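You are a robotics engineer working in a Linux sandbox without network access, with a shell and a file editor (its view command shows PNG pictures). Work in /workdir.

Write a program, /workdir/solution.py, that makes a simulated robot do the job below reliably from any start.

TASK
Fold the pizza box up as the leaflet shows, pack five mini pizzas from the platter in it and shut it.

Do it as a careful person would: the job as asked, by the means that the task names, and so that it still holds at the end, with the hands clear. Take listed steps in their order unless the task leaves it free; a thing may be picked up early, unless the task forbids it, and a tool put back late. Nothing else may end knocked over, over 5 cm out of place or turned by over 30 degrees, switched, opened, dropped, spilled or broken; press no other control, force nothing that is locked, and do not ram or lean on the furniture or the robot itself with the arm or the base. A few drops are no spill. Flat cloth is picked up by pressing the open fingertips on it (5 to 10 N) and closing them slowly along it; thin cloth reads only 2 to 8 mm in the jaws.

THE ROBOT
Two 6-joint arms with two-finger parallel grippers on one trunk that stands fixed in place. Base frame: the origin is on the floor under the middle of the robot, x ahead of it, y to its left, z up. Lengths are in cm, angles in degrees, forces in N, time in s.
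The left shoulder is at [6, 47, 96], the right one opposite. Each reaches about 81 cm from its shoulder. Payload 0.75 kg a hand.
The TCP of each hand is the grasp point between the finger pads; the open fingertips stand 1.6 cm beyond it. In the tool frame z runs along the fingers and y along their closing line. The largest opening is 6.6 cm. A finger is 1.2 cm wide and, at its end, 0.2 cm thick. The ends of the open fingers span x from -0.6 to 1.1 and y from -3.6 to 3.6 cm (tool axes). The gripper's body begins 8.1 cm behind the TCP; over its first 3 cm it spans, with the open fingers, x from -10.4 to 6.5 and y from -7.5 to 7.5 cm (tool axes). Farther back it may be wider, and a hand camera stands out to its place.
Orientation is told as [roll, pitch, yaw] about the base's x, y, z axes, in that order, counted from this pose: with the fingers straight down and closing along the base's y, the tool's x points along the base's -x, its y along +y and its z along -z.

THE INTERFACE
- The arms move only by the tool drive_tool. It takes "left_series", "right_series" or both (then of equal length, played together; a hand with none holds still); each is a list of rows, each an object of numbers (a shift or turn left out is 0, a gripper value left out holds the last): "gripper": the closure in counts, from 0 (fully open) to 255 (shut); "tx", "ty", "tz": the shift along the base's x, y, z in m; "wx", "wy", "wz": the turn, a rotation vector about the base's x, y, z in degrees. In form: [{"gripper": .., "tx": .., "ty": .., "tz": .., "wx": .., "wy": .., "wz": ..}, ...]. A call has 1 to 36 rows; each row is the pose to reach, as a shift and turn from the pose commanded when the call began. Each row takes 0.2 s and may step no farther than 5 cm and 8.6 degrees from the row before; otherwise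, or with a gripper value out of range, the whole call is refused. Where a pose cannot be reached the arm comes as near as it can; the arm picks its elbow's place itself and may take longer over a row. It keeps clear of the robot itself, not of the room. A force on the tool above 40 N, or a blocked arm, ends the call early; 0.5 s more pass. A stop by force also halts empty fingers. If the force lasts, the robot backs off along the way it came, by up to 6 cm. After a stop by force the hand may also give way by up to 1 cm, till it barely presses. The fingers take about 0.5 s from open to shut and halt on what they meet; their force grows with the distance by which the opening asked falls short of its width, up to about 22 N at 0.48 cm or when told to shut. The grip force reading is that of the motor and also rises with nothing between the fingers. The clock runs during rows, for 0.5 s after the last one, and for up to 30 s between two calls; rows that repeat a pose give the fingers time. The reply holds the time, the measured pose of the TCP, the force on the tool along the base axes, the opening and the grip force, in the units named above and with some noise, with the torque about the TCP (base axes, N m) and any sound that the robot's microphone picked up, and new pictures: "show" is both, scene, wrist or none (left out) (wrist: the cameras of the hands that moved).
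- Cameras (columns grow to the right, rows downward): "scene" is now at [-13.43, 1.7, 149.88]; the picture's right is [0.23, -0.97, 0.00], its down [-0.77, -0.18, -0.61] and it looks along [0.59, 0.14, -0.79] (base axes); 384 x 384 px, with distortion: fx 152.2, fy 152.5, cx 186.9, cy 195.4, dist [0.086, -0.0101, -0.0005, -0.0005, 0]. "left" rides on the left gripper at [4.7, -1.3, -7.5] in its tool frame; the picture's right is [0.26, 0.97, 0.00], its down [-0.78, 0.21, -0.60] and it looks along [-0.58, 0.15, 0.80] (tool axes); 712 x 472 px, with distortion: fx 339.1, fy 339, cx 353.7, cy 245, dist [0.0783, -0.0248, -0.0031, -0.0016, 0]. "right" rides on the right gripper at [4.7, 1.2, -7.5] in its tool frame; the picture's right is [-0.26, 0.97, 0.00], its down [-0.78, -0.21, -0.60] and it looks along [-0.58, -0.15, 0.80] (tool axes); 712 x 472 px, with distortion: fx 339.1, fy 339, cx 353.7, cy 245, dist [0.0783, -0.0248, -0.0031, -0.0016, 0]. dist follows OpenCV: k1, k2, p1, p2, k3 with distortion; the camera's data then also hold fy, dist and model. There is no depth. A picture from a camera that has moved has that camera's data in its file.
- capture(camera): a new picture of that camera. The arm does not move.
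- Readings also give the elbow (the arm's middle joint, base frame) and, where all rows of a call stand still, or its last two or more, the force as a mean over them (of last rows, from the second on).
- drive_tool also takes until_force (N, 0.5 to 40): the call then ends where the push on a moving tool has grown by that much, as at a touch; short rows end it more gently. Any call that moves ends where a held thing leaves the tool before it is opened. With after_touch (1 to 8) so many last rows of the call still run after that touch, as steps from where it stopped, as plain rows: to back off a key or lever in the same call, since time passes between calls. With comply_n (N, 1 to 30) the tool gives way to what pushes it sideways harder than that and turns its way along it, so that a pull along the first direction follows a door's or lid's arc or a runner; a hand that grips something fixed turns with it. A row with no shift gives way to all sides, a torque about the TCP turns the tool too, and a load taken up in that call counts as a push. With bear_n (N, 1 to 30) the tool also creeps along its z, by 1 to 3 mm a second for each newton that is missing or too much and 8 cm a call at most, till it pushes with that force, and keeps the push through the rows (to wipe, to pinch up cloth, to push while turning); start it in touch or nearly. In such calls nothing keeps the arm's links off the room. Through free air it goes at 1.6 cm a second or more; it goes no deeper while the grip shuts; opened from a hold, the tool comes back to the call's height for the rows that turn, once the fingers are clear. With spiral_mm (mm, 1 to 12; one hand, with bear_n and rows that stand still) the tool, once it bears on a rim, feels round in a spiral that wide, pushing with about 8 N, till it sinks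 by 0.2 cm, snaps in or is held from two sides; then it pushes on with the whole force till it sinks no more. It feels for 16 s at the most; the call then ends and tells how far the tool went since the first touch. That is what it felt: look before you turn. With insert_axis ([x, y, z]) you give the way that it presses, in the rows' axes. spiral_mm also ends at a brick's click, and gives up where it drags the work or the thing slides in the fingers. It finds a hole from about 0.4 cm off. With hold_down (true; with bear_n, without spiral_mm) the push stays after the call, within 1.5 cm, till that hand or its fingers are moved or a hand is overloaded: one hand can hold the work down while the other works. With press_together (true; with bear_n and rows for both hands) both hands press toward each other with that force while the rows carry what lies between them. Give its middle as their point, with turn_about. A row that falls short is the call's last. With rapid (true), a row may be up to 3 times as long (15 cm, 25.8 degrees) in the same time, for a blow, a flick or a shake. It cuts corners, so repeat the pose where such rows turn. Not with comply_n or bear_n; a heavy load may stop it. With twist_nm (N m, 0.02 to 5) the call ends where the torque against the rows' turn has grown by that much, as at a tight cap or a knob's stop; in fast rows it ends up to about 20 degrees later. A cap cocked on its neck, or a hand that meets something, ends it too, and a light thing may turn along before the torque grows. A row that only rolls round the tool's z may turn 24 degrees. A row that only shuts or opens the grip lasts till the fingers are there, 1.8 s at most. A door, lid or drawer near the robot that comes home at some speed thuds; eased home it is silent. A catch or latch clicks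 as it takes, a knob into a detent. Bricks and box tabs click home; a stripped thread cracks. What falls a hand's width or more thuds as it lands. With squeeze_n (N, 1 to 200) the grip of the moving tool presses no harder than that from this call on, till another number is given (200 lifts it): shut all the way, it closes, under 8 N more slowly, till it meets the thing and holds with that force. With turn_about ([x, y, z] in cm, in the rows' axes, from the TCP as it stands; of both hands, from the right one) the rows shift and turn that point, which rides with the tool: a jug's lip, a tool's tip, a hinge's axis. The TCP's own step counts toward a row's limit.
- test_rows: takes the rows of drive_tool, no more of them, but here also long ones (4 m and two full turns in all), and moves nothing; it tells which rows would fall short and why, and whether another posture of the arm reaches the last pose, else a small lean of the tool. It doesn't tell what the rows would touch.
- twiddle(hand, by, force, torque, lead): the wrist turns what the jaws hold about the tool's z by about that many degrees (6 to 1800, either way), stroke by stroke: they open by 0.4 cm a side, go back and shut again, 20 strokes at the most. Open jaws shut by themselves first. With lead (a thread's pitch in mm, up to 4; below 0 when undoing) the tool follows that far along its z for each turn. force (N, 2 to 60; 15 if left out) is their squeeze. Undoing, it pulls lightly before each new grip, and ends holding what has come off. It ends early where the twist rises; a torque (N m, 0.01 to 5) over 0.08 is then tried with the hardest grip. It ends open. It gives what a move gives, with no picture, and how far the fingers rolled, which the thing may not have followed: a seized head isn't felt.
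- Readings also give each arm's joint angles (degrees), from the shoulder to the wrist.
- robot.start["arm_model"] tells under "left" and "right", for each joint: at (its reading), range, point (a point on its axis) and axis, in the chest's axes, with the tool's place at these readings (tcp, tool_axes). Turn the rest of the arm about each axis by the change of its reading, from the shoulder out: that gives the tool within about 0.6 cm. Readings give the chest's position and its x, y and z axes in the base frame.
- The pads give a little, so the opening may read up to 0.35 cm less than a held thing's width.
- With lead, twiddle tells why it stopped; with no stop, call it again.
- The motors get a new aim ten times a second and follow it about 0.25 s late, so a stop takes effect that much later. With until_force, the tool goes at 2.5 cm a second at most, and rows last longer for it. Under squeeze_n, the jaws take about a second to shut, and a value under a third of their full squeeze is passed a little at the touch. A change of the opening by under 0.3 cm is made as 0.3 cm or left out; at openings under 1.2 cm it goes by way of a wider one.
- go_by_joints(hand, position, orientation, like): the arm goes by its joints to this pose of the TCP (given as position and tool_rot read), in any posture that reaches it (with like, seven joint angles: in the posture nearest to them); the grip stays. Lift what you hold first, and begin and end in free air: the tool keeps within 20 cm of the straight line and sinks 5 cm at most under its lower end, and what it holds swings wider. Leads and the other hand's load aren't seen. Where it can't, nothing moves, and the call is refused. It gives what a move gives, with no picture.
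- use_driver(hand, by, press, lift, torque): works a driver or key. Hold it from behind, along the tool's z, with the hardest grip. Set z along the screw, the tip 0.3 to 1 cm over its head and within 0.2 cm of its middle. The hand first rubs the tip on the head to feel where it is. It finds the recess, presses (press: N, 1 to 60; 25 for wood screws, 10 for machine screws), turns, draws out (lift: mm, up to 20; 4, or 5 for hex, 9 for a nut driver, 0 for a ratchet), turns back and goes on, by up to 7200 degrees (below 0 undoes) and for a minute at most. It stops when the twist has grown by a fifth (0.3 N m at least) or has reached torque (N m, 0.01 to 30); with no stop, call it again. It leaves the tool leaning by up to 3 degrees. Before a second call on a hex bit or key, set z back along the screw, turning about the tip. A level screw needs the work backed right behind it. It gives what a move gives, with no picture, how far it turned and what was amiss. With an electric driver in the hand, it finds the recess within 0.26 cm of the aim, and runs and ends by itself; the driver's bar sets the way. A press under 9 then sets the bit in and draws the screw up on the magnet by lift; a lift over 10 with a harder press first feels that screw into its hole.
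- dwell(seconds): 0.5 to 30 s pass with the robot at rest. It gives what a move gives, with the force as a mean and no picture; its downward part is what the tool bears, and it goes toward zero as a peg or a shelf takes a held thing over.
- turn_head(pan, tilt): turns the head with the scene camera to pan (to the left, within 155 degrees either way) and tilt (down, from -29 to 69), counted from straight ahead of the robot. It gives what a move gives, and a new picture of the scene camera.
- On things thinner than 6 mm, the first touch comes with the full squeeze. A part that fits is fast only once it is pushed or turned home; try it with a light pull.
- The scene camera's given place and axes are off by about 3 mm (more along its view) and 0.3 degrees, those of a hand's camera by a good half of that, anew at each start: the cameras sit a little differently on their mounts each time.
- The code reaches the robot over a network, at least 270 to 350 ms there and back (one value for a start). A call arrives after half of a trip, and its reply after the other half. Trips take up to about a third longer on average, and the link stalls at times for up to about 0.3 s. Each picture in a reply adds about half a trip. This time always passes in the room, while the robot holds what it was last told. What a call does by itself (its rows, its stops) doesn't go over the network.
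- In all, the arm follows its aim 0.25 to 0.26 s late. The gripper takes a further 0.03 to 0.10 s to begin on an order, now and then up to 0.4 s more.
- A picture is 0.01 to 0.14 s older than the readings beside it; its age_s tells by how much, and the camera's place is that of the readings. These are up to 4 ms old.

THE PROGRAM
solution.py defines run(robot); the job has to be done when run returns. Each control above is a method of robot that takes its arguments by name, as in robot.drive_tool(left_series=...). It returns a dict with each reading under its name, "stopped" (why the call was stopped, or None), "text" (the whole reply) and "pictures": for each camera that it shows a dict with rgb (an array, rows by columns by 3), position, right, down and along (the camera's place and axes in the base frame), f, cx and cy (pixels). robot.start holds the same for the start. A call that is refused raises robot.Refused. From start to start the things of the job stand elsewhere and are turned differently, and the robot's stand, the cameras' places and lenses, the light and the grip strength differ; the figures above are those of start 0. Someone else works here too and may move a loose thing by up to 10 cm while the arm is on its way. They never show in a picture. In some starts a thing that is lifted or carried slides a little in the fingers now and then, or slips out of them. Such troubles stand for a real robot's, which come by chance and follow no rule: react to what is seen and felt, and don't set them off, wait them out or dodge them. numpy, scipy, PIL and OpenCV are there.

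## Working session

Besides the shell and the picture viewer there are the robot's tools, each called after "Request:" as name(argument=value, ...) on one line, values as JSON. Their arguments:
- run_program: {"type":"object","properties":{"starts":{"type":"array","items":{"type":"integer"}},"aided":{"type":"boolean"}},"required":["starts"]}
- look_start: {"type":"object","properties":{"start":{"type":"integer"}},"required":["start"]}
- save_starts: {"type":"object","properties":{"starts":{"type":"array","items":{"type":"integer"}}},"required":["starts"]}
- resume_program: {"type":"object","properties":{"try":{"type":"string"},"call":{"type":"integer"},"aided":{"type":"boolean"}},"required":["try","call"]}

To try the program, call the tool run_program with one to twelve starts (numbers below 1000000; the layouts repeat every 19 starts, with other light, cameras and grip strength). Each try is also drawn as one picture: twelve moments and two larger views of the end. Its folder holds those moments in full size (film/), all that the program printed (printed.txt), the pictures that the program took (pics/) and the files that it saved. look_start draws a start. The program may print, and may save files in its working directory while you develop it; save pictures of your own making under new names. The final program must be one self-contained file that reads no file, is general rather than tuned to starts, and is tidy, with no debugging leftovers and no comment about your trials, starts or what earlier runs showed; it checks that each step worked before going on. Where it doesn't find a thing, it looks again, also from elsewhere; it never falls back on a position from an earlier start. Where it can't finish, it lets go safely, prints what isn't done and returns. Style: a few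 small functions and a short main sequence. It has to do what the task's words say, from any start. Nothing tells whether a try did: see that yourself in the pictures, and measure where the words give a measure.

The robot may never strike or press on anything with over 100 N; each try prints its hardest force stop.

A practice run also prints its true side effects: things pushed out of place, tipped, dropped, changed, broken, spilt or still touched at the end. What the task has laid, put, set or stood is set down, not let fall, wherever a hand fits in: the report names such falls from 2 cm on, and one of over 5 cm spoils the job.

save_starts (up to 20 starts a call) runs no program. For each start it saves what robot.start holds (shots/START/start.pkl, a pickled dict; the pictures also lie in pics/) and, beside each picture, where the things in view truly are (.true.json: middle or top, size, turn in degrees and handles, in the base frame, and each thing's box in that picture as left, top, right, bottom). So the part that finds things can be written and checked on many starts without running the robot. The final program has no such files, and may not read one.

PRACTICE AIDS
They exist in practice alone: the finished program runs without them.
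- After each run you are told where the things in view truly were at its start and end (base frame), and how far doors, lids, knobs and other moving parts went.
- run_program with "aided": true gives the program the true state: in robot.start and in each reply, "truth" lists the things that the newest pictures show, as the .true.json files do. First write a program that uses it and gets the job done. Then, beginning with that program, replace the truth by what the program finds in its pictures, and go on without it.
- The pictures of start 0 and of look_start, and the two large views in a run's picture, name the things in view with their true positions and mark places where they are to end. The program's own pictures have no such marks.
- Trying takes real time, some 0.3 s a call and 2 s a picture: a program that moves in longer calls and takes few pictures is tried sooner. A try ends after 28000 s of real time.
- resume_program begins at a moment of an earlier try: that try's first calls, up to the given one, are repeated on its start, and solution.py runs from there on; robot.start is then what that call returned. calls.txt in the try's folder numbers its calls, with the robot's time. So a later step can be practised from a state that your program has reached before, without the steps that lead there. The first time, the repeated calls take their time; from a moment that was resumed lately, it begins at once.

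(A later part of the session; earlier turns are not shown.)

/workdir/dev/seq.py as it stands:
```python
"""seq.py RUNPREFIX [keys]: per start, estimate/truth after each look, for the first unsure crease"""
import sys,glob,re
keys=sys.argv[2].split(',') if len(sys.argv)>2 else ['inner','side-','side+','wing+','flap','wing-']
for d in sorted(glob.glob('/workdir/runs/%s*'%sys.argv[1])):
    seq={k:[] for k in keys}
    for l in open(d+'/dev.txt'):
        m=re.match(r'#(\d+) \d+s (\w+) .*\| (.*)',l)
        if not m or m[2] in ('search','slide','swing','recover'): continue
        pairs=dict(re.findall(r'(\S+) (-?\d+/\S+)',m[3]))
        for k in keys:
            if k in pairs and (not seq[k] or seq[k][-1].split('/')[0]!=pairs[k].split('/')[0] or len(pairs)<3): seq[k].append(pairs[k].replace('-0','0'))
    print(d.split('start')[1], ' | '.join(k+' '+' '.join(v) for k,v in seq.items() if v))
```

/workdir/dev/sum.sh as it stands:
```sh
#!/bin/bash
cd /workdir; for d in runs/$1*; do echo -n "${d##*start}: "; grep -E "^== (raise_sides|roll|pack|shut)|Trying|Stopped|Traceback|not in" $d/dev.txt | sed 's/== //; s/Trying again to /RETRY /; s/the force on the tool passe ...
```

Request:
run_program(starts=[1,10,11,17,24,34,28,37,16,12], aided=true)

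```text
start 1: the program ran to its end; ended at 1366 s after 465 calls; force stops 0; side effects: none; picture: runs/063_start1/film.png
truly, at the start (base frame, cm): pizza box middle [37.2, 8.8, 74.1], turned -14.0 degrees; mini pizza middle [42.3, -36.9, 76.0], turned 53.0 degrees; pizza box inside top [37.2, 9.0, 74.3], turned -14.0 degrees; mini pizza middle [39.5, -27.9, 76.0], turned -17.0 degrees; mini pizza middle [45.8, -22.0, 76.0], turned -157.0 degrees; mini pizza middle [48.4, -31.1, 76.0], turned -87.0 degrees; mini pizza middle [54.6, -25.2, 76.0], turned 133.0 degrees; pizza box front wall middle [34.2, -3.4, 74.1], turned to -0.0 degrees (shut 90.0, open 0.0); pizza box wall top middle [33.5, -6.1, 74.1], turned to -0.0 degrees (shut 90.0, open 0.0); pizza box inner wall middle [32.9, -8.7, 74.1], turned to 0.0 degrees (shut 90.0, open 0.0); pizza box left front ear middle [22.4, -0.7, 74.1], turned to -0.0 degrees (shut 90.0, open 0.0); pizza box right front ear middle [45.8, -6.5, 74.1], turned to -0.0 degrees (shut 90.0, open 0.0); pizza box left side middle [25.5, 11.7, 74.1], turned to 0.0 degrees (shut 90.0, open 0.0); pizza box right side middle [48.9, 5.9, 74.1], turned to 0.0 degrees (shut 90.0, open 0.0); pizza box back wall middle [40.2, 21.0, 74.1], turned to -0.0 degrees (shut 90.0, open 0.0); pizza box left back ear middle [28.5, 23.9, 74.1], turned to 0.0 degrees (shut 90.0, open 0.0)
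truly, at the end (base frame, cm): pizza box middle [41.6, -0.3, 74.1], turned 0.0 degrees; pizza box inside top [41.6, -0.1, 74.3], turned 0.0 degrees; platter middle [45.5, -28.0, 74.6], turned 133.0 degrees; pizza box left back ear middle [34.6, 9.6, 76.6], turned to 89.7 degrees (shut 90.0, open 0.0); pizza box wall top middle [41.6, -10.1, 79.0], turned to 87.9 degrees (shut 90.0, open 0.0); pizza box left front ear middle [34.8, -10.1, 76.6], turned to 89.6 degrees (shut 90.0, open 0.0); pizza box back wall middle [41.6, 10.0, 76.6], turned to 87.6 degrees (shut 90.0, open 0.0); pizza box front wall middle [41.6, -10.5, 76.6], turned to 89.4 degrees (shut 90.0, open 0.0); pizza box inner wall middle [41.6, -9.7, 76.6], turned to 91.2 degrees (shut 90.0, open 0.0); pizza box lid flap middle [41.6, -9.3, 76.7], turned to 86.4 degrees (shut 90.0, open 0.0); pizza box right back ear middle [48.6, 9.6, 76.6], turned to 89.7 degrees (shut 90.0, open 0.0); pizza box lid middle [41.6, 0.4, 78.8], turned to 93.3 degrees (shut 90.0, open 0.0); pizza box left side middle [31.9, -0.3, 76.6], turned to 89.3 degrees (shut 90.0, open 0.0); pizza box right lid wing middle [50.6, 0.1, 76.9], turned to 95.0 degrees (shut 90.0, open 0.0)
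truly, parts that move: pizza box front wall turns from 90 (shut) to 0 (open) degrees: -0 at the start, -0.1 to 99 on the way, 89.4 at the end; pizza box wall top turns from 90 (shut) to 0 (open) degrees: -0 at the start, -0 to 97.3 on the way, 87.9 at the end; pizza box inner wall turns from 90 (shut) to 0 (open) degrees: 0 at the start, 0 to 111.5 on the way, 91.2 at the end; pizza box left front ear turns from 90 (shut) to 0 (open) degrees: -0 at the start, -5.3 to 143.3 on the way, 89.6 at the end; pizza box right front ear turns from 90 (shut) to 0 (open) degrees: -0 at the start, -7.4 to 142 on the way, 89.6 at the end; pizza box left side turns from 90 (shut) to 0 (open) degrees: 0 at the start, 0 to 137.5 on the way, 89.3 at the end; pizza box right side turns from 90 (shut) to 0 (open) degrees: 0 at the start, 0 to 138.2 on the way, 89.3 at the end; pizza box back wall turns from 90 (shut) to 0 (open) degrees: -0 at the start, -0.1 to 90.5 on the way, 87.6 at the end
END [41.6 -0.3  0. ] be- 90 top 88 fe- 90 back 88 front 89 inner 91 flap 86 be+ 90 wing- 90 lid 93 side- 89 wing+ 95

start 10: the program ran to its end; ended at 1374 s after 476 calls; force stops 0; side effects: none; picture: runs/063_start10/film.png
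truly, at the start (base frame, cm): pizza box middle [38.8, 8.1, 74.1], turned 4.0 degrees; mini pizza middle [61.4, -34.8, 76.0], turned 150.0 degrees; pizza box inside top [38.8, 8.2, 74.3], turned 4.0 degrees; mini pizza middle [48.4, -23.9, 76.0], turned -130.0 degrees; mini pizza middle [52.8, -38.6, 76.0], turned 80.0 degrees; mini pizza middle [46.2, -33.0, 76.0], turned -60.0 degrees; mini pizza middle [54.9, -29.4, 76.0], turned 10.0 degrees; pizza box front wall middle [39.7, -4.5, 74.1], turned to -0.0 degrees (shut 90.0, open 0.0); pizza box wall top middle [39.9, -7.2, 74.1], turned to -0.0 degrees (shut 90.0, open 0.0); pizza box left front ear middle [27.7, -5.5, 74.1], turned to -0.0 degrees (shut 90.0, open 0.0); pizza box inner wall middle [40.1, -9.9, 74.1], turned to 0.0 degrees (shut 90.0, open 0.0); pizza box left side middle [26.7, 7.2, 74.1], turned to 0.0 degrees (shut 90.0, open 0.0); pizza box right front ear middle [51.8, -3.7, 74.1], turned to -0.0 degrees (shut 90.0, open 0.0); pizza box right side middle [50.8, 9.0, 74.1], turned to 0.0 degrees (shut 90.0, open 0.0); pizza box back wall middle [37.8, 20.6, 74.1], turned to -0.0 degrees (shut 90.0, open 0.0); pizza box left back ear middle [25.8, 19.7, 74.1], turned to 0.0 degrees (shut 90.0, open 0.0)
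truly, at the end (base frame, cm): pizza box middle [39.7, 0.4, 74.1], turned 1.0 degrees; mini pizza middle [43.3, 4.8, 75.1], turned -97.0 degrees; pizza box inside top [39.7, 0.6, 74.3], turned 1.0 degrees; mini pizza middle [35.6, 5.0, 75.1], turned 54.0 degrees; mini pizza middle [43.4, -4.1, 75.1], turned -19.0 degrees; mini pizza middle [35.6, -4.4, 75.1], turned 133.0 degrees; mini pizza middle [39.3, 0.0, 75.1], turned -159.0 degrees; pizza box wall top middle [39.8, -9.5, 79.0], turned to 89.3 degrees (shut 90.0, open 0.0); pizza box left front ear middle [33.1, -9.5, 76.6], turned to 89.6 degrees (shut 90.0, open 0.0); pizza box left back ear middle [32.6, 10.1, 76.6], turned to 90.3 degrees (shut 90.0, open 0.0); pizza box back wall middle [39.5, 10.6, 76.6], turned to 88.1 degrees (shut 90.0, open 0.0); pizza box front wall middle [39.8, -9.8, 76.6], turned to 89.4 degrees (shut 90.0, open 0.0); platter middle [52.2, -32.6, 74.6], turned -130.0 degrees; pizza box inner wall middle [39.8, -9.1, 76.6], turned to 89.8 degrees (shut 90.0, open 0.0); pizza box lid flap middle [39.8, -8.6, 76.4], turned to 86.3 degrees (shut 90.0, open 0.0); pizza box right back ear middle [46.5, 10.3, 76.6], turned to 90.3 degrees (shut 90.0, open 0.0)
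truly, parts that move: pizza box front wall turns from 90 (shut) to 0 (open) degrees: -0 at the start, -0.1 to 99.4 on the way, 89.4 at the end; pizza box wall top turns from 90 (shut) to 0 (open) degrees: -0 at the start, -0 to 97.1 on the way, 89.3 at the end; pizza box left front ear turns from 90 (shut) to 0 (open) degrees: -0 at the start, -2.1 to 141.1 on the way, 89.6 at the end; pizza box inner wall turns from 90 (shut) to 0 (open) degrees: 0 at the start, 0 to 112.3 on the way, 89.8 at the end; pizza box left side turns from 90 (shut) to 0 (open) degrees: 0 at the start, 0 to 135.6 on the way, 89.4 at the end; pizza box right front ear turns from 90 (shut) to 0 (open) degrees: -0 at the start, -1.8 to 144.8 on the way, 89.6 at the end; pizza box right side turns from 90 (shut) to 0 (open) degrees: 0 at the start, 0 to 135.4 on the way, 89.4 at the end; pizza box back wall turns from 90 (shut) to 0 (open) degrees: -0 at the start, -0.2 to 90.5 on the way, 88.1 at the end
END [39.7  0.4  1. ] top 89 fe- 90 be- 90 back 88 front 89 inner 90 flap 86 be+ 90

start 11: the program ran to its end; ended at 1422 s after 478 calls; force stops 0; side effects: none; picture: runs/063_start11/film.png
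truly, at the start (base frame, cm): pizza box middle [45.9, 2.0, 74.1], turned -3.0 degrees; mini pizza middle [39.9, -24.4, 76.0], turned -97.0 degrees; pizza box inside top [45.9, 2.2, 74.3], turned -3.0 degrees; mini pizza middle [35.0, -40.7, 76.0], turned -17.0 degrees; mini pizza middle [37.5, -32.6, 76.0], turned 123.0 degrees; mini pizza middle [46.8, -30.8, 76.0], turned -167.0 degrees; mini pizza middle [44.3, -39.1, 76.0], turned 53.0 degrees; platter middle [41.5, -33.8, 74.6], turned -17.0 degrees; pizza box left side middle [33.8, 2.7, 74.1], turned to 0.0 degrees (shut 90.0, open 0.0); pizza box left front ear middle [33.1, -10.0, 74.1], turned to -0.0 degrees (shut 90.0, open 0.0); pizza box left back ear middle [34.6, 15.2, 74.1], turned to 0.0 degrees (shut 90.0, open 0.0); pizza box front wall middle [45.1, -10.5, 74.1], turned to -0.0 degrees (shut 90.0, open 0.0); pizza box wall top middle [44.9, -13.3, 74.1], turned to -0.0 degrees (shut 90.0, open 0.0); pizza box back wall middle [46.6, 14.6, 74.1], turned to -0.0 degrees (shut 90.0, open 0.0); pizza box inner wall middle [44.8, -16.0, 74.1], turned to 0.0 degrees (shut 90.0, open 0.0); pizza box left lid wing middle [36.3, 27.6, 74.1], turned to 0.0 degrees (shut 90.0, open 0.0)
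truly, at the end (base frame, cm): pizza box middle [39.7, -0.8, 74.1], turned -5.0 degrees; pizza box inside top [39.7, -0.7, 74.3], turned -5.0 degrees; platter middle [41.5, -33.8, 74.6], turned -17.0 degrees; pizza box wall top middle [38.8, -10.6, 79.0], turned to 88.7 degrees (shut 90.0, open 0.0); pizza box left front ear middle [32.1, -10.1, 76.6], turned to 89.6 degrees (shut 90.0, open 0.0); pizza box left back ear middle [33.5, 9.6, 76.6], turned to 89.8 degrees (shut 90.0, open 0.0); pizza box front wall middle [38.8, -11.0, 76.6], turned to 89.4 degrees (shut 90.0, open 0.0); pizza box inner wall middle [38.9, -10.3, 76.6], turned to 90.4 degrees (shut 90.0, open 0.0); pizza box lid flap middle [38.9, -9.8, 76.6], turned to 86.2 degrees (shut 90.0, open 0.0); pizza box back wall middle [40.5, 9.4, 76.6], turned to 87.7 degrees (shut 90.0, open 0.0); pizza box right back ear middle [47.4, 8.4, 76.6], turned to 89.8 degrees (shut 90.0, open 0.0); pizza box lid middle [39.7, -0.1, 78.7], turned to 93.6 degrees (shut 90.0, open 0.0); pizza box left side middle [30.0, 0.0, 76.6], turned to 89.4 degrees (shut 90.0, open 0.0); pizza box right lid wing middle [48.7, -1.2, 76.8], turned to 96.3 degrees (shut 90.0, open 0.0); pizza box right side middle [49.3, -1.6, 76.6], turned to 89.4 degrees (shut 90.0, open 0.0)
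truly, parts that move: pizza box left side turns from 90 (shut) to 0 (open) degrees: 0 at the start, 0 to 135.2 on the way, 89.4 at the end; pizza box left front ear turns from 90 (shut) to 0 (open) degrees: -0 at the start, -1.5 to 141.4 on the way, 89.6 at the end; pizza box left back ear turns from 90 (shut) to 0 (open) degrees: 0 at the start, -1.5 to 172 on the way, 89.8 at the end; pizza box front wall turns from 90 (shut) to 0 (open) degrees: -0 at the start, -0.1 to 98.5 on the way, 89.4 at the end; pizza box wall top turns from 90 (shut) to 0 (open) degrees: -0 at the start, -0 to 95.3 on the way, 88.7 at the end; pizza box back wall turns from 90 (shut) to 0 (open) degrees: -0 at the start, -0.5 to 90.3 on the way, 87.7 at the end; pizza box inner wall turns from 90 (shut) to 0 (open) degrees: 0 at the start, -0.2 to 115.5 on the way, 90.4 at the end; pizza box left lid wing turns from 90 (shut) to 0 (open) degrees: 0 at the start, 0 to 172 on the way, 90.2 at the end
END [39.7 -0.8 -5. ] top 89 fe- 90 be- 90 front 89 inner 90 flap 86 back 88 be+ 90 wing- 90 lid 94 side- 89 wing+ 96 side+ 89

start 17: the program ran to its end; ended at 1449 s after 502 calls; force stops 0; side effects: none; picture: runs/063_start17/film.png
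truly, at the start (base frame, cm): pizza box middle [35.2, 9.3, 74.1], turned -4.0 degrees; mini pizza middle [54.0, -25.3, 76.0], turned -166.0 degrees; pizza box inside top [35.2, 9.4, 74.3], turned -4.0 degrees; mini pizza middle [45.5, -25.8, 76.0], turned 54.0 degrees; mini pizza middle [37.0, -26.3, 76.0], turned -86.0 degrees; mini pizza middle [50.3, -33.9, 76.0], turned 124.0 degrees; mini pizza middle [41.7, -34.5, 76.0], turned -16.0 degrees; pizza box front wall middle [34.2, -3.3, 74.1], turned to -0.0 degrees (shut 90.0, open 0.0); pizza box left front ear middle [22.2, -2.6, 74.1], turned to -0.0 degrees (shut 90.0, open 0.0); pizza box wall top middle [34.0, -6.0, 74.1], turned to 0.0 degrees (shut 90.0, open 0.0); pizza box inner wall middle [33.8, -8.7, 74.1], turned to 0.0 degrees (shut 90.0, open 0.0); platter middle [45.8, -30.0, 74.6], turned -86.0 degrees; pizza box left side middle [23.1, 10.2, 74.1], turned to 0.0 degrees (shut 90.0, open 0.0); pizza box right front ear middle [46.2, -4.3, 74.1], turned to -0.0 degrees (shut 90.0, open 0.0); pizza box right side middle [47.2, 8.4, 74.1], turned to 0.0 degrees (shut 90.0, open 0.0); pizza box back wall middle [36.1, 21.8, 74.1], turned to -0.0 degrees (shut 90.0, open 0.0)
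truly, at the end (base frame, cm): pizza box middle [41.4, -2.1, 74.1], turned -3.0 degrees; pizza box inside top [41.4, -1.9, 74.3], turned -3.0 degrees; mini pizza middle [37.6, 3.1, 75.1], turned -61.0 degrees; platter middle [45.8, -30.0, 74.6], turned -86.0 degrees; pizza box wall top middle [40.9, -11.9, 79.0], turned to 88.5 degrees (shut 90.0, open 0.0); pizza box left front ear middle [34.2, -11.6, 76.6], turned to 89.6 degrees (shut 90.0, open 0.0); pizza box front wall middle [40.9, -12.3, 76.6], turned to 89.4 degrees (shut 90.0, open 0.0); pizza box inner wall middle [40.9, -11.6, 76.6], turned to 90.7 degrees (shut 90.0, open 0.0); pizza box left back ear middle [34.8, 8.0, 76.6], turned to 89.9 degrees (shut 90.0, open 0.0); pizza box lid flap middle [40.9, -11.1, 76.3], turned to 85.5 degrees (shut 90.0, open 0.0); pizza box back wall middle [41.8, 8.1, 76.6], turned to 87.7 degrees (shut 90.0, open 0.0); pizza box right back ear middle [48.8, 7.4, 76.6], turned to 89.9 degrees (shut 90.0, open 0.0); pizza box left side middle [31.7, -1.7, 76.6], turned to 89.5 degrees (shut 90.0, open 0.0); pizza box lid middle [41.4, -1.4, 78.6], turned to 94.2 degrees (shut 90.0, open 0.0); pizza box right lid wing middle [50.3, -2.1, 76.7], turned to 97.4 degrees (shut 90.0, open 0.0); pizza box right side middle [51.0, -2.5, 76.6], turned to 89.5 degrees (shut 90.0, open 0.0)
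truly, parts that move: pizza box front wall turns from 90 (shut) to 0 (open) degrees: -0 at the start, -0.1 to 99.6 on the way, 89.4 at the end; pizza box left front ear turns from 90 (shut) to 0 (open) degrees: -0 at the start, -3.4 to 145.8 on the way, 89.6 at the end; pizza box wall top turns from 90 (shut) to 0 (open) degrees: 0 at the start, 0 to 97.4 on the way, 88.5 at the end; pizza box inner wall turns from 90 (shut) to 0 (open) degrees: 0 at the start, 0 to 111.6 on the way, 90.7 at the end; pizza box left side turns from 90 (shut) to 0 (open) degrees: 0 at the start, 0 to 136.5 on the way, 89.5 at the end; pizza box right front ear turns from 90 (shut) to 0 (open) degrees: -0 at the start, -0.5 to 144.2 on the way, 89.6 at the end; pizza box right side turns from 90 (shut) to 0 (open) degrees: 0 at the start, 0 to 134.2 on the way, 89.5 at the end; pizza box back wall turns from 90 (shut) to 0 (open) degrees: -0 at the start, -0.1 to 89.7 on the way, 87.7 at the end
END [41.4 -2.1 -3. ] top 88 fe- 90 front 89 inner 91 be- 90 flap 86 back 88 be+ 90 side- 90 wing- 89 lid 94 wing+ 97

start 24: the program ran to its end; ended at 1563 s after 541 calls; force stops 0; side effects: none; picture: runs/063_start24/film.png
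truly, at the start (base frame, cm): pizza box middle [41.7, 12.0, 74.1], turned -5.0 degrees; mini pizza middle [52.1, -33.6, 76.0], turned 131.0 degrees; pizza box inside top [41.7, 12.2, 74.3], turned -5.0 degrees; mini pizza middle [43.7, -35.2, 76.0], turned -9.0 degrees; mini pizza middle [46.3, -26.2, 76.0], turned 61.0 degrees; mini pizza middle [38.0, -27.8, 76.0], turned -79.0 degrees; mini pizza middle [54.7, -24.6, 76.0], turned -159.0 degrees; pizza box left side middle [29.7, 13.1, 74.1], turned to 0.0 degrees (shut 90.0, open 0.0); pizza box front wall middle [40.6, -0.5, 74.1], turned to -0.0 degrees (shut 90.0, open 0.0); pizza box left front ear middle [28.6, 0.4, 74.1], turned to -0.0 degrees (shut 90.0, open 0.0); pizza box wall top middle [40.4, -3.3, 74.1], turned to 0.0 degrees (shut 90.0, open 0.0); pizza box inner wall middle [40.1, -5.9, 74.1], turned to 0.0 degrees (shut 90.0, open 0.0); pizza box left back ear middle [30.8, 25.5, 74.1], turned to 0.0 degrees (shut 90.0, open 0.0); pizza box back wall middle [42.8, 24.5, 74.1], turned to -0.0 degrees (shut 90.0, open 0.0); pizza box right side middle [53.7, 10.9, 74.1], turned to 0.0 degrees (shut 90.0, open 0.0); platter middle [47.1, -30.3, 74.6], turned -79.0 degrees
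truly, at the end (base frame, cm): pizza box middle [41.3, -1.1, 74.1], turned -3.0 degrees; pizza box inside top [41.3, -1.0, 74.3], turned -3.0 degrees; platter middle [47.1, -30.3, 74.6], turned -79.0 degrees; pizza box wall top middle [40.8, -11.0, 79.0], turned to 89.0 degrees (shut 90.0, open 0.0); pizza box left front ear middle [34.0, -10.6, 76.6], turned to 89.6 degrees (shut 90.0, open 0.0); pizza box left back ear middle [34.8, 9.0, 76.6], turned to 90.0 degrees (shut 90.0, open 0.0); pizza box front wall middle [40.8, -11.3, 76.6], turned to 89.4 degrees (shut 90.0, open 0.0); pizza box inner wall middle [40.8, -10.6, 76.6], turned to 90.2 degrees (shut 90.0, open 0.0); pizza box back wall middle [41.8, 9.1, 76.6], turned to 87.8 degrees (shut 90.0, open 0.0); pizza box lid flap middle [40.8, -10.2, 76.6], turned to 86.6 degrees (shut 90.0, open 0.0); pizza box right back ear middle [48.7, 8.3, 76.6], turned to 90.0 degrees (shut 90.0, open 0.0); pizza box left lid wing middle [32.1, -0.3, 76.9], turned to 89.4 degrees (shut 90.0, open 0.0); pizza box lid middle [41.3, -0.5, 78.8], turned to 93.2 degrees (shut 90.0, open 0.0); pizza box left side middle [31.6, -0.7, 76.6], turned to 89.3 degrees (shut 90.0, open 0.0)
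truly, parts that move: pizza box left side turns from 90 (shut) to 0 (open) degrees: 0 at the start, 0 to 137.6 on the way, 89.3 at the end; pizza box front wall turns from 90 (shut) to 0 (open) degrees: -0 at the start, -0.1 to 98.2 on the way, 89.4 at the end; pizza box left front ear turns from 90 (shut) to 0 (open) degrees: -0 at the start, -5.5 to 145.5 on the way, 89.6 at the end; pizza box wall top turns from 90 (shut) to 0 (open) degrees: 0 at the start, 0 to 97.5 on the way, 89 at the end; pizza box inner wall turns from 90 (shut) to 0 (open) degrees: 0 at the start, 0 to 112.6 on the way, 90.2 at the end; pizza box left back ear turns from 90 (shut) to 0 (open) degrees: 0 at the start, -5.5 to 172 on the way, 90 at the end; pizza box back wall turns from 90 (shut) to 0 (open) degrees: -0 at the start, -0.7 to 89.3 on the way, 87.8 at the end; pizza box right side turns from 90 (shut) to 0 (open) degrees: 0 at the start, 0 to 137.3 on the way, 89.3 at the end
END [41.3 -1.1 -3. ] top 89 fe- 90 be- 90 front 89 inner 90 back 88 flap 87 be+ 90 wing- 89 lid 93 side- 89

start 34: the program ran to its end; ended at 1467 s after 502 calls; force stops 1, the hardest at 43 N; side effects: none; picture: runs/063_start34/film.png
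truly, at the start (base frame, cm): pizza box middle [36.1, 2.5, 74.1], turned -1.0 degrees; mini pizza middle [52.4, -38.0, 76.0], turned 131.0 degrees; pizza box inside top [36.1, 2.6, 74.3], turned -1.0 degrees; mini pizza middle [43.6, -23.4, 76.0], turned -149.0 degrees; mini pizza middle [43.0, -38.7, 76.0], turned 61.0 degrees; mini pizza middle [48.0, -30.7, 76.0], turned -9.0 degrees; mini pizza middle [38.6, -31.3, 76.0], turned -79.0 degrees; pizza box left side middle [24.1, 2.6, 74.1], turned to 0.0 degrees (shut 90.0, open 0.0); pizza box left front ear middle [23.9, -10.1, 74.1], turned to -0.0 degrees (shut 90.0, open 0.0); pizza box front wall middle [36.0, -10.1, 74.1], turned to -0.0 degrees (shut 90.0, open 0.0); pizza box wall top middle [35.9, -12.8, 74.1], turned to 0.0 degrees (shut 90.0, open 0.0); pizza box inner wall middle [35.9, -15.5, 74.1], turned to 0.0 degrees (shut 90.0, open 0.0); pizza box left back ear middle [24.3, 15.2, 74.1], turned to 0.0 degrees (shut 90.0, open 0.0); pizza box back wall middle [36.3, 15.1, 74.1], turned to -0.0 degrees (shut 90.0, open 0.0); pizza box right side middle [48.2, 2.3, 74.1], turned to 0.0 degrees (shut 90.0, open 0.0); pizza box right front ear middle [48.0, -10.4, 74.1], turned to -0.0 degrees (shut 90.0, open 0.0)
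truly, at the end (base frame, cm): pizza box middle [40.1, -1.6, 74.1], turned 0.0 degrees; pizza box inside top [40.1, -1.4, 74.3], turned 0.0 degrees; platter middle [44.4, -32.9, 74.6], turned -149.0 degrees; pizza box wall top middle [40.2, -11.5, 79.0], turned to 88.4 degrees (shut 90.0, open 0.0); pizza box left front ear middle [33.4, -11.5, 76.6], turned to 89.6 degrees (shut 90.0, open 0.0); pizza box front wall middle [40.2, -11.8, 76.6], turned to 89.4 degrees (shut 90.0, open 0.0); pizza box inner wall middle [40.2, -11.1, 76.6], turned to 90.7 degrees (shut 90.0, open 0.0); pizza box lid flap middle [40.2, -10.7, 76.6], turned to 86.6 degrees (shut 90.0, open 0.0); pizza box left back ear middle [33.1, 8.2, 76.6], turned to 90.3 degrees (shut 90.0, open 0.0); pizza box back wall middle [40.1, 8.6, 76.6], turned to 88.0 degrees (shut 90.0, open 0.0); pizza box right back ear middle [47.1, 8.2, 76.6], turned to 90.3 degrees (shut 90.0, open 0.0); pizza box left side middle [30.5, -1.6, 76.6], turned to 89.4 degrees (shut 90.0, open 0.0); pizza box lid middle [40.1, -1.0, 78.7], turned to 93.2 degrees (shut 90.0, open 0.0); pizza box right lid wing middle [49.1, -1.2, 76.8], turned to 96.2 degrees (shut 90.0, open 0.0); pizza box right side middle [49.8, -1.6, 76.6], turned to 89.4 degrees (shut 90.0, open 0.0)
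truly, parts that move: pizza box left side turns from 90 (shut) to 0 (open) degrees: 0 at the start, 0 to 136.5 on the way, 89.4 at the end; pizza box left front ear turns from 90 (shut) to 0 (open) degrees: -0 at the start, -3.4 to 141.9 on the way, 89.6 at the end; pizza box front wall turns from 90 (shut) to 0 (open) degrees: -0 at the start, -0.1 to 99.7 on the way, 89.4 at the end; pizza box wall top turns from 90 (shut) to 0 (open) degrees: 0 at the start, 0 to 88.5 on the way, 88.4 at the end; pizza box inner wall turns from 90 (shut) to 0 (open) degrees: 0 at the start, 0 to 110.1 on the way, 90.7 at the end; pizza box left back ear turns from 90 (shut) to 0 (open) degrees: 0 at the start, -3.4 to 171.9 on the way, 90.3 at the end; pizza box back wall turns from 90 (shut) to 0 (open) degrees: -0 at the start, -0.1 to 90.5 on the way, 88 at the end; pizza box right side turns from 90 (shut) to 0 (open) degrees: 0 at the start, 0 to 125.6 on the way, 89.4 at the end
END [40.1 -1.6  0. ] top 88 fe- 90 front 89 inner 91 flap 87 be- 90 back 88 be+ 90 side- 89 wing- 91 lid 93 wing+ 96 side+ 89

start 28: the program ran to its end; ended at 1401 s after 475 calls; force stops 0; side effects: none; picture: runs/063_start28/film.png
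truly, at the start (base frame, cm): pizza box middle [37.5, 3.2, 74.1], turned -27.0 degrees; mini pizza middle [32.1, -33.5, 76.0], turned -81.0 degrees; pizza box inside top [37.6, 3.3, 74.3], turned -27.0 degrees; mini pizza middle [25.1, -39.9, 76.0], turned -11.0 degrees; mini pizza middle [41.0, -46.0, 76.0], turned 69.0 degrees; mini pizza middle [40.1, -36.7, 76.0], turned 139.0 degrees; mini pizza middle [33.0, -42.9, 76.0], turned -151.0 degrees; pizza box front wall middle [31.9, -8.1, 74.1], turned to 0.0 degrees (shut 90.0, open 0.0); pizza box left front ear middle [21.1, -2.8, 74.1], turned to 0.0 degrees (shut 90.0, open 0.0); pizza box wall top middle [30.7, -10.5, 74.1], turned to 0.0 degrees (shut 90.0, open 0.0); pizza box inner wall middle [29.5, -12.9, 74.1], turned to 0.0 degrees (shut 90.0, open 0.0); platter middle [34.6, -39.0, 74.6], turned 69.0 degrees; pizza box left side middle [26.7, 8.6, 74.1], turned to 0.0 degrees (shut 90.0, open 0.0); pizza box right front ear middle [42.6, -13.6, 74.1], turned to -0.0 degrees (shut 90.0, open 0.0); pizza box right side middle [48.3, -2.2, 74.1], turned to 0.0 degrees (shut 90.0, open 0.0); pizza box back wall middle [43.2, 14.4, 74.1], turned to -0.0 degrees (shut 90.0, open 0.0)
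truly, at the end (base frame, cm): pizza box middle [40.9, -1.2, 74.1], turned 0.0 degrees; pizza box inside top [40.9, -1.0, 74.3], turned 0.0 degrees; platter middle [34.5, -39.0, 74.6], turned 69.0 degrees; pizza box wall top middle [40.8, -11.1, 79.0], turned to 89.2 degrees (shut 90.0, open 0.0); pizza box left front ear middle [34.1, -11.0, 76.6], turned to 89.6 degrees (shut 90.0, open 0.0); pizza box front wall middle [40.8, -11.4, 76.6], turned to 89.4 degrees (shut 90.0, open 0.0); pizza box left back ear middle [33.9, 8.7, 76.6], turned to 89.5 degrees (shut 90.0, open 0.0); pizza box inner wall middle [40.8, -10.7, 76.6], turned to 89.9 degrees (shut 90.0, open 0.0); pizza box lid flap middle [40.9, -10.2, 76.8], turned to 86.7 degrees (shut 90.0, open 0.0); pizza box back wall middle [40.9, 9.1, 76.6], turned to 87.4 degrees (shut 90.0, open 0.0); pizza box right back ear middle [47.9, 8.6, 76.6], turned to 89.5 degrees (shut 90.0, open 0.0); pizza box left side middle [31.2, -1.2, 76.6], turned to 89.3 degrees (shut 90.0, open 0.0); pizza box left lid wing middle [31.7, -0.8, 77.0], turned to 90.9 degrees (shut 90.0, open 0.0); pizza box lid middle [40.9, -0.5, 78.9], turned to 93.0 degrees (shut 90.0, open 0.0); pizza box right lid wing middle [49.9, -0.9, 77.0], turned to 97.0 degrees (shut 90.0, open 0.0); pizza box right side middle [50.6, -1.2, 76.6], turned to 89.3 degrees (shut 90.0, open 0.0)
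truly, parts that move: pizza box front wall turns from 90 (shut) to 0 (open) degrees: 0 at the start, -0.1 to 99.6 on the way, 89.4 at the end; pizza box left front ear turns from 90 (shut) to 0 (open) degrees: 0 at the start, -0.5 to 143.8 on the way, 89.6 at the end; pizza box wall top turns from 90 (shut) to 0 (open) degrees: 0 at the start, 0 to 94.9 on the way, 89.2 at the end; pizza box inner wall turns from 90 (shut) to 0 (open) degrees: 0 at the start, 0 to 110.4 on the way, 89.9 at the end; pizza box left side turns from 90 (shut) to 0 (open) degrees: 0 at the start, 0 to 134.3 on the way, 89.3 at the end; pizza box right front ear turns from 90 (shut) to 0 (open) degrees: -0 at the start, -4.1 to 143 on the way, 89.6 at the end; pizza box right side turns from 90 (shut) to 0 (open) degrees: 0 at the start, 0 to 137.8 on the way, 89.3 at the end; pizza box back wall turns from 90 (shut) to 0 (open) degrees: -0 at the start, -0.1 to 90.1 on the way, 87.4 at the end
END [40.9 -1.2  0. ] top 89 fe- 90 front 89 be- 90 inner 90 flap 87 back 87 be+ 90 side- 89 wing- 91 lid 93 wing+ 97 side+ 89

start 37: the program ran to its end; ended at 1463 s after 504 calls; force stops 0; side effects: none; picture: runs/063_start37/film.png
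truly, at the start (base frame, cm): pizza box middle [42.4, 7.4, 74.1], turned -22.0 degrees; mini pizza middle [36.7, -35.2, 76.0], turned 106.0 degrees; pizza box inside top [42.5, 7.6, 74.3], turned -22.0 degrees; mini pizza middle [41.3, -43.4, 76.0], turned 36.0 degrees; mini pizza middle [41.5, -28.1, 76.0], turned -114.0 degrees; mini pizza middle [46.1, -36.3, 76.0], turned 176.0 degrees; mini pizza middle [32.0, -42.2, 76.0], turned -34.0 degrees; pizza box left front ear middle [26.5, 0.0, 74.1], turned to -0.0 degrees (shut 90.0, open 0.0); pizza box wall top middle [36.8, -6.8, 74.1], turned to 0.0 degrees (shut 90.0, open 0.0); pizza box inner wall middle [35.8, -9.3, 74.1], turned to 0.0 degrees (shut 90.0, open 0.0); pizza box front wall middle [37.8, -4.3, 74.1], turned to -0.0 degrees (shut 90.0, open 0.0); pizza box left side middle [31.2, 11.9, 74.1], turned to 0.0 degrees (shut 90.0, open 0.0); pizza box right front ear middle [49.0, -8.8, 74.1], turned to -0.0 degrees (shut 90.0, open 0.0); pizza box right side middle [53.7, 3.0, 74.1], turned to 0.0 degrees (shut 90.0, open 0.0); pizza box left back ear middle [35.8, 23.5, 74.1], turned to 0.0 degrees (shut 90.0, open 0.0); platter middle [40.2, -37.5, 74.6], turned -34.0 degrees
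truly, at the end (base frame, cm): pizza box middle [41.8, -0.9, 74.1], turned 0.0 degrees; pizza box inside top [41.8, -0.7, 74.3], turned 0.0 degrees; platter middle [40.2, -37.5, 74.6], turned -34.0 degrees; pizza box wall top middle [41.9, -10.7, 79.0], turned to 89.4 degrees (shut 90.0, open 0.0); pizza box left front ear middle [35.1, -10.8, 76.6], turned to 89.6 degrees (shut 90.0, open 0.0); pizza box front wall middle [41.9, -11.1, 76.6], turned to 89.4 degrees (shut 90.0, open 0.0); pizza box left back ear middle [34.8, 8.9, 76.6], turned to 89.6 degrees (shut 90.0, open 0.0); pizza box inner wall middle [41.9, -10.4, 76.6], turned to 89.8 degrees (shut 90.0, open 0.0); pizza box lid flap middle [41.9, -9.9, 76.5], turned to 85.7 degrees (shut 90.0, open 0.0); pizza box back wall middle [41.8, 9.4, 76.6], turned to 87.5 degrees (shut 90.0, open 0.0); pizza box right back ear middle [48.8, 9.0, 76.6], turned to 89.6 degrees (shut 90.0, open 0.0); pizza box left side middle [32.2, -0.9, 76.6], turned to 89.4 degrees (shut 90.0, open 0.0); pizza box left lid wing middle [32.6, -0.5, 76.8], turned to 90.2 degrees (shut 90.0, open 0.0); pizza box lid middle [41.8, -0.2, 78.7], turned to 94.0 degrees (shut 90.0, open 0.0)
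truly, parts that move: pizza box left front ear turns from 90 (shut) to 0 (open) degrees: -0 at the start, -2.7 to 141.4 on the way, 89.6 at the end; pizza box wall top turns from 90 (shut) to 0 (open) degrees: 0 at the start, 0 to 91.1 on the way, 89.4 at the end; pizza box inner wall turns from 90 (shut) to 0 (open) degrees: 0 at the start, 0 to 111.9 on the way, 89.8 at the end; pizza box front wall turns from 90 (shut) to 0 (open) degrees: -0 at the start, -0.1 to 99.8 on the way, 89.4 at the end; pizza box left side turns from 90 (shut) to 0 (open) degrees: 0 at the start, 0 to 136 on the way, 89.4 at the end; pizza box right front ear turns from 90 (shut) to 0 (open) degrees: -0 at the start, -4.4 to 138.6 on the way, 89.6 at the end; pizza box right side turns from 90 (shut) to 0 (open) degrees: 0 at the start, 0 to 138.2 on the way, 89.4 at the end; pizza box left back ear turns from 90 (shut) to 0 (open) degrees: 0 at the start, -2.6 to 172 on the way, 89.6 at the end
END [41.8 -0.9  0. ] top 89 fe- 90 front 89 be- 90 inner 90 flap 86 back 88 be+ 90 side- 89 wing- 90 lid 94

start 16: the program ran to its end; ended at 1616 s after 554 calls; force stops 0; side effects: none; picture: runs/063_start16/film.png
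truly, at the start (base frame, cm): pizza box middle [34.3, 5.0, 74.1], turned 2.0 degrees; mini pizza middle [49.1, -42.9, 76.0], turned 113.0 degrees; pizza box inside top [34.3, 5.2, 74.3], turned 2.0 degrees; mini pizza middle [40.0, -40.6, 76.0], turned 43.0 degrees; mini pizza middle [45.3, -26.3, 76.0], turned -167.0 degrees; mini pizza middle [47.2, -34.6, 76.0], turned -27.0 degrees; mini pizza middle [38.1, -32.3, 76.0], turned -97.0 degrees; pizza box front wall middle [34.9, -7.5, 74.1], turned to -0.0 degrees (shut 90.0, open 0.0); pizza box wall top middle [35.0, -10.3, 74.1], turned to -0.0 degrees (shut 90.0, open 0.0); platter middle [43.1, -35.5, 74.6], turned -167.0 degrees; pizza box inner wall middle [35.1, -12.9, 74.1], turned to 0.0 degrees (shut 90.0, open 0.0); pizza box right side middle [46.4, 5.6, 74.1], turned to 0.0 degrees (shut 90.0, open 0.0); pizza box right front ear middle [46.9, -7.2, 74.1], turned to -0.0 degrees (shut 90.0, open 0.0); pizza box left side middle [22.3, 4.5, 74.1], turned to 0.0 degrees (shut 90.0, open 0.0); pizza box left front ear middle [22.8, -8.2, 74.1], turned to -0.0 degrees (shut 90.0, open 0.0); pizza box back wall middle [33.8, 17.6, 74.1], turned to -0.0 degrees (shut 90.0, open 0.0)
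truly, at the end (base frame, cm): pizza box middle [42.6, -10.6, 74.1], turned 11.0 degrees; mini pizza middle [45.3, -4.8, 75.1], turned -126.0 degrees; pizza box inside top [42.5, -10.4, 74.3], turned 11.0 degrees; mini pizza middle [37.6, -6.1, 75.1], turned -48.0 degrees; mini pizza middle [41.9, -9.6, 75.1], turned 36.0 degrees; mini pizza middle [46.8, -13.9, 75.1], turned 93.0 degrees; mini pizza middle [39.0, -14.8, 75.1], turned 173.0 degrees; pizza box lid flap middle [41.5, -5.0, 97.4], turned to 44.7 degrees (shut 90.0, open 0.0); pizza box lid middle [40.7, -0.5, 87.2], turned to 53.8 degrees (shut 90.0, open 0.0); pizza box left lid wing middle [31.9, -4.1, 87.0], turned to 87.3 degrees (shut 90.0, open 0.0); pizza box right lid wing middle [49.9, -0.7, 87.0], turned to 93.8 degrees (shut 90.0, open 0.0); pizza box back wall middle [40.4, 0.8, 76.1], turned to 53.2 degrees (shut 90.0, open 0.0); pizza box left back ear middle [33.9, -2.3, 76.6], turned to 92.4 degrees (shut 90.0, open 0.0); pizza box right back ear middle [47.6, 0.3, 76.6], turned to 90.8 degrees (shut 90.0, open 0.0); pizza box left front ear middle [37.7, -21.5, 76.6], turned to 89.6 degrees (shut 90.0, open 0.0); pizza box wall top middle [44.4, -20.2, 79.0], turned to 87.8 degrees (shut 90.0, open 0.0)
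truly, parts that move: pizza box front wall turns from 90 (shut) to 0 (open) degrees: -0 at the start, -0.1 to 99.7 on the way, 89.4 at the end; pizza box wall top turns from 90 (shut) to 0 (open) degrees: -0 at the start, -0 to 88.1 on the way, 87.8 at the end; pizza box inner wall turns from 90 (shut) to 0 (open) degrees: 0 at the start, 0 to 111.6 on the way, 91.3 at the end; pizza box right side turns from 90 (shut) to 0 (open) degrees: 0 at the start, 0 to 138.1 on the way, 89.1 at the end; pizza box right front ear turns from 90 (shut) to 0 (open) degrees: -0 at the start, -4.4 to 140.8 on the way, 89.6 at the end; pizza box left side turns from 90 (shut) to 0 (open) degrees: 0 at the start, 0 to 137.2 on the way, 89.1 at the end; pizza box left front ear turns from 90 (shut) to 0 (open) degrees: -0 at the start, -5.1 to 144.1 on the way, 89.6 at the end; pizza box back wall turns from 90 (shut) to 0 (open) degrees: -0 at the start, -0.1 to 90.6 on the way, 53.2 at the end
Stopped: could not shut the lid. Not done: shut.
END [ 42.6 -10.6  11. ] flap 45 lid 54 wing- 87 wing+ 94 back 53 be- 92 be+ 91 top 88

start 12: the program ran to its end; ended at 1306 s after 437 calls; force stops 0; side effects: none; picture: runs/063_start12/film.png
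truly, at the start (base frame, cm): pizza box middle [40.1, 6.6, 74.1], turned -1.0 degrees; mini pizza middle [35.9, -25.5, 76.0], turned -84.0 degrees; pizza box inside top [40.1, 6.8, 74.3], turned -1.0 degrees; mini pizza middle [43.7, -29.0, 76.0], turned 136.0 degrees; mini pizza middle [28.6, -31.5, 76.0], turned -14.0 degrees; mini pizza middle [44.2, -38.4, 76.0], turned 66.0 degrees; mini pizza middle [36.4, -35.0, 76.0], turned -154.0 degrees; pizza box left front ear middle [27.9, -5.9, 74.1], turned to -0.0 degrees (shut 90.0, open 0.0); pizza box left side middle [28.1, 6.8, 74.1], turned to 0.0 degrees (shut 90.0, open 0.0); pizza box front wall middle [39.9, -6.0, 74.1], turned to -0.0 degrees (shut 90.0, open 0.0); pizza box wall top middle [39.9, -8.7, 74.1], turned to -0.0 degrees (shut 90.0, open 0.0); pizza box inner wall middle [39.9, -11.4, 74.1], turned to 0.0 degrees (shut 90.0, open 0.0); pizza box left back ear middle [28.3, 19.3, 74.1], turned to 0.0 degrees (shut 90.0, open 0.0); pizza box right front ear middle [52.0, -6.3, 74.1], turned to -0.0 degrees (shut 90.0, open 0.0); pizza box back wall middle [40.3, 19.2, 74.1], turned to -0.0 degrees (shut 90.0, open 0.0); pizza box right side middle [52.2, 6.4, 74.1], turned to 0.0 degrees (shut 90.0, open 0.0)
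truly, at the end (base frame, cm): pizza box middle [39.5, -0.5, 74.1], turned -3.0 degrees; mini pizza middle [43.6, 4.0, 75.1], turned -60.0 degrees; pizza box inside top [39.5, -0.3, 74.3], turned -3.0 degrees; platter middle [38.1, -31.1, 74.6], turned 66.0 degrees; pizza box wall top middle [38.9, -10.3, 79.0], turned to 89.5 degrees (shut 90.0, open 0.0); pizza box left back ear middle [33.0, 9.7, 76.6], turned to 90.1 degrees (shut 90.0, open 0.0); pizza box left front ear middle [32.2, -9.9, 76.6], turned to 89.6 degrees (shut 90.0, open 0.0); pizza box front wall middle [38.9, -10.7, 76.6], turned to 89.4 degrees (shut 90.0, open 0.0); pizza box back wall middle [40.0, 9.7, 76.6], turned to 87.9 degrees (shut 90.0, open 0.0); pizza box inner wall middle [39.0, -9.9, 76.6], turned to 89.7 degrees (shut 90.0, open 0.0); pizza box lid flap middle [39.0, -9.5, 76.6], turned to 86.6 degrees (shut 90.0, open 0.0); pizza box right back ear middle [47.0, 8.9, 76.6], turned to 90.1 degrees (shut 90.0, open 0.0); pizza box lid middle [39.5, 0.2, 78.8], turned to 93.2 degrees (shut 90.0, open 0.0); pizza box left side middle [29.8, 0.0, 76.6], turned to 89.4 degrees (shut 90.0, open 0.0); pizza box right lid wing middle [48.5, -0.6, 76.9], turned to 96.3 degrees (shut 90.0, open 0.0)
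truly, parts that move: pizza box left front ear turns from 90 (shut) to 0 (open) degrees: -0 at the start, -2 to 140.8 on the way, 89.6 at the end; pizza box left side turns from 90 (shut) to 0 (open) degrees: 0 at the start, 0 to 135.6 on the way, 89.4 at the end; pizza box front wall turns from 90 (shut) to 0 (open) degrees: -0 at the start, -0.1 to 99.1 on the way, 89.4 at the end; pizza box wall top turns from 90 (shut) to 0 (open) degrees: -0 at the start, -0 to 95.3 on the way, 89.5 at the end; pizza box inner wall turns from 90 (shut) to 0 (open) degrees: 0 at the start, 0 to 112.2 on the way, 89.7 at the end; pizza box left back ear turns from 90 (shut) to 0 (open) degrees: 0 at the start, -2 to 172 on the way, 90.1 at the end; pizza box right front ear turns from 90 (shut) to 0 (open) degrees: -0 at the start, -3.2 to 142.5 on the way, 89.6 at the end; pizza box back wall turns from 90 (shut) to 0 (open) degrees: -0 at the start, -0.1 to 90.5 on the way, 87.9 at the end
END [39.5 -0.5 -3. ] top 90 be- 90 fe- 90 front 89 back 88 inner 90 flap 87 be+ 90 wing- 90 lid 93 side- 89 wing+ 96
```

```bash
cd /workdir; cp -r src tmp/src_063; dev/sum.sh 063; python3 dev/seq.py 063 flap,wing-; sed -n '/== shut/,$p' runs/063_start16/dev.txt | cut -c1-200; grep -h "tuck_lid" runs/063*/dev.txt | sed 's/.*|//' | grep -o "lid [0-9/]*\|flap [0-9/]*" | tr '\n' ';'
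```

```text
1: raise_sides#70;roll_front#202;pack#351;shut#431;
10: raise_sides#52;roll_front#186;pack#343;RETRY pack all the pizzas: row 7 (right hand): the force on the tool changed by as much as was asked; the comm;shut#442;
11: raise_sides#51;roll_front#210;pack#367;shut#444;
12: raise_sides#46;roll_front#178;pack#335;shut#403;
16: raise_sides#65;roll_front#207;pack#398;shut#473;RETRY shut the lid: the box is not where it was;RETRY shut the lid: the box is not where it was;RETRY shut the lid: the box is not where it was;RETRY shut the lid: the box is not where it was;Stopped: could not shut the lid. ;
17: raise_sides#46;roll_front#197;pack#382;shut#468;
24: raise_sides#57;roll_front#242;pack#430;shut#507;
28: raise_sides#62;roll_front#194;pack#361;shut#441;
34: raise_sides#52;roll_front#193;RETRY fold the flap: row 2 (left hand): F> 43 N ;pack#401;shut#466;
37: raise_sides#68;roll_front#209;pack#396;shut#470;
1 flap 12/15 30/34 55/58 62/58 57/58 92/90 84/86 | wing- 13/14 25/35 79/79 96/96 96/90 96/90 96/90 96/90 96/90
10 flap 11/15 32/36 57/59 59/59 86/90 | wing- 13/15 31/33 80/80 95/95
11 flap 11/16 32/36 56/58 62/58 63/58 62/58 63/58 62/58 86/90 84/86 | wing- 14/15 25/35 75/76 94/93
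12 flap 13/15 32/34 56/59 63/59 64/59 63/59 59/59 84/90 86/87 | wing- 16/16 35/36 81/81 96/97
16 flap 12/15 31/33 54/57 62/57 63/57 64/57 63/57 62/57 61/57 54/57 48/45 46/45 | wing- 1/0 10/10 24/31 34/43 78/79 95/95
17 flap 8/12 26/29 52/55 59/55 60/54 55/55 86/90 | wing- 1/0 9/8 27/28 78/79 95/95 95/89
24 flap 14/15 32/34 58/58 62/58 62/58 59/58 86/90 | wing- 1/0 2/1 13/15 33/36 85/84 98/97 98/89 98/89 98/89 97/89
28 flap 4/9 20/20 34/36 53/55 54/55 84/90 86/87 | wing- 14/15 34/34 71/72 94/94
34 flap 11/14 28/30 31/35 57/58 63/58 64/58 63/58 61/58 92/90 86/87 | wing- 1/1 7/9 27/29 81/82 96/97
37 flap 11/15 31/33 52/56 55/56 86/90 | wing- 0/0 4/5 14/16 31/32 75/76 94/95
== shut at #473
#484 1391s tuck_lid (41.2 0.0 -1) err 0.79 0.03 0.1 [170 0.66][134 0.28][178 0.72][125 0.20] | top 83/88 back 88/? lid 70/67 flap 54/57 wing- 95/89
#498 1435s look (41.3 -0.7 -0) err 0.77 0.07 -0.4 [113 0.45][294 0.76][139 0.27][169 0.10] | top 83/88 back 50/? lid 52/52 flap 48/45
#500 1441s look (41.3 -0.8 -0) err 0.84 0.03 -0.4 [127 0.62] | top 83/88
#514 1484s tuck_lid (41.3 -0.8 -0) err -1.26 9.83 -11.4 [55 0.04][42 0.04][44 0.02][32 0.02][44 0.01][38 0.02][53 0.05][37 0.03][37 0.01][48 0.03][68 0.03][45 0.03] | back 49/73 lid 52/57 flap 46/45 b
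Trying again to shut the lid: the box is not where it was
#519 1484s search (41.0 -8.0 6) err -1.60 2.60 -5.4  | top 83/88 back 49/? lid 52/54 flap 46/45
#527 1528s recover (41.0 -8.0 6) err -1.60 2.60 -5.4 [15 0.01][13 0.00][10 0.00][30 0.06][58 0.23][60 0.08][22 0.02][44 0.04][57 0.17][59 0.09][33 0.03][47 0.04] | top 83/88 back 49/53 lid 52/54 flap 
Trying again to shut the lid: the box is not where it was
#531 1528s search (41.0 -7.0 6) err -1.60 3.60 -5.4  | top 83/88 back 49/? lid 52/54 flap 46/45
#539 1567s recover (41.0 -7.0 6) err -1.60 3.60 -5.4 [43 0.07][20 0.00][22 0.00][35 0.08][47 0.05][16 0.02][33 0.03][52 0.05][38 0.01][37 0.02][42 0.03][51 0.06] | top 83/88 back 49/53 lid 52/54 flap 
Trying again to shut the lid: the box is not where it was
#543 1567s search (41.0 -7.0 6) err -1.60 3.60 -5.4  | top 83/88 back 49/? lid 52/54 flap 46/45
#551 1605s recover (41.0 -7.0 6) err -1.60 3.60 -5.4 [9 0.00][7 0.00][9 0.00][35 0.07][43 0.14][13 0.01][14 0.01][39 0.04][32 0.01][15 0.01][43 0.02][15 0.01] | top 83/88 back 49/53 lid 52/54 flap 46/
Trying again to shut the lid: the box is not where it was
Stopped: could not shut the lid. Not done: shut.
END [ 42.6 -10.6  11. ] flap 45 lid 54 wing- 87 wing+ 94 back 53 be- 92 be+ 91 top 88
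lid 71/67;flap 57/58;lid 68/66;flap 59/59;lid 67/66;flap 62/58;lid 67/66;flap 59/59;lid 70/67;flap 54/57;lid 52/57;flap 46/45;lid 70/67;flap 55/55;lid 67/67;flap 59/58;lid 68/66;flap 54/55;lid 68/66;flap 61/58;lid 69/66;flap 55/56;
```

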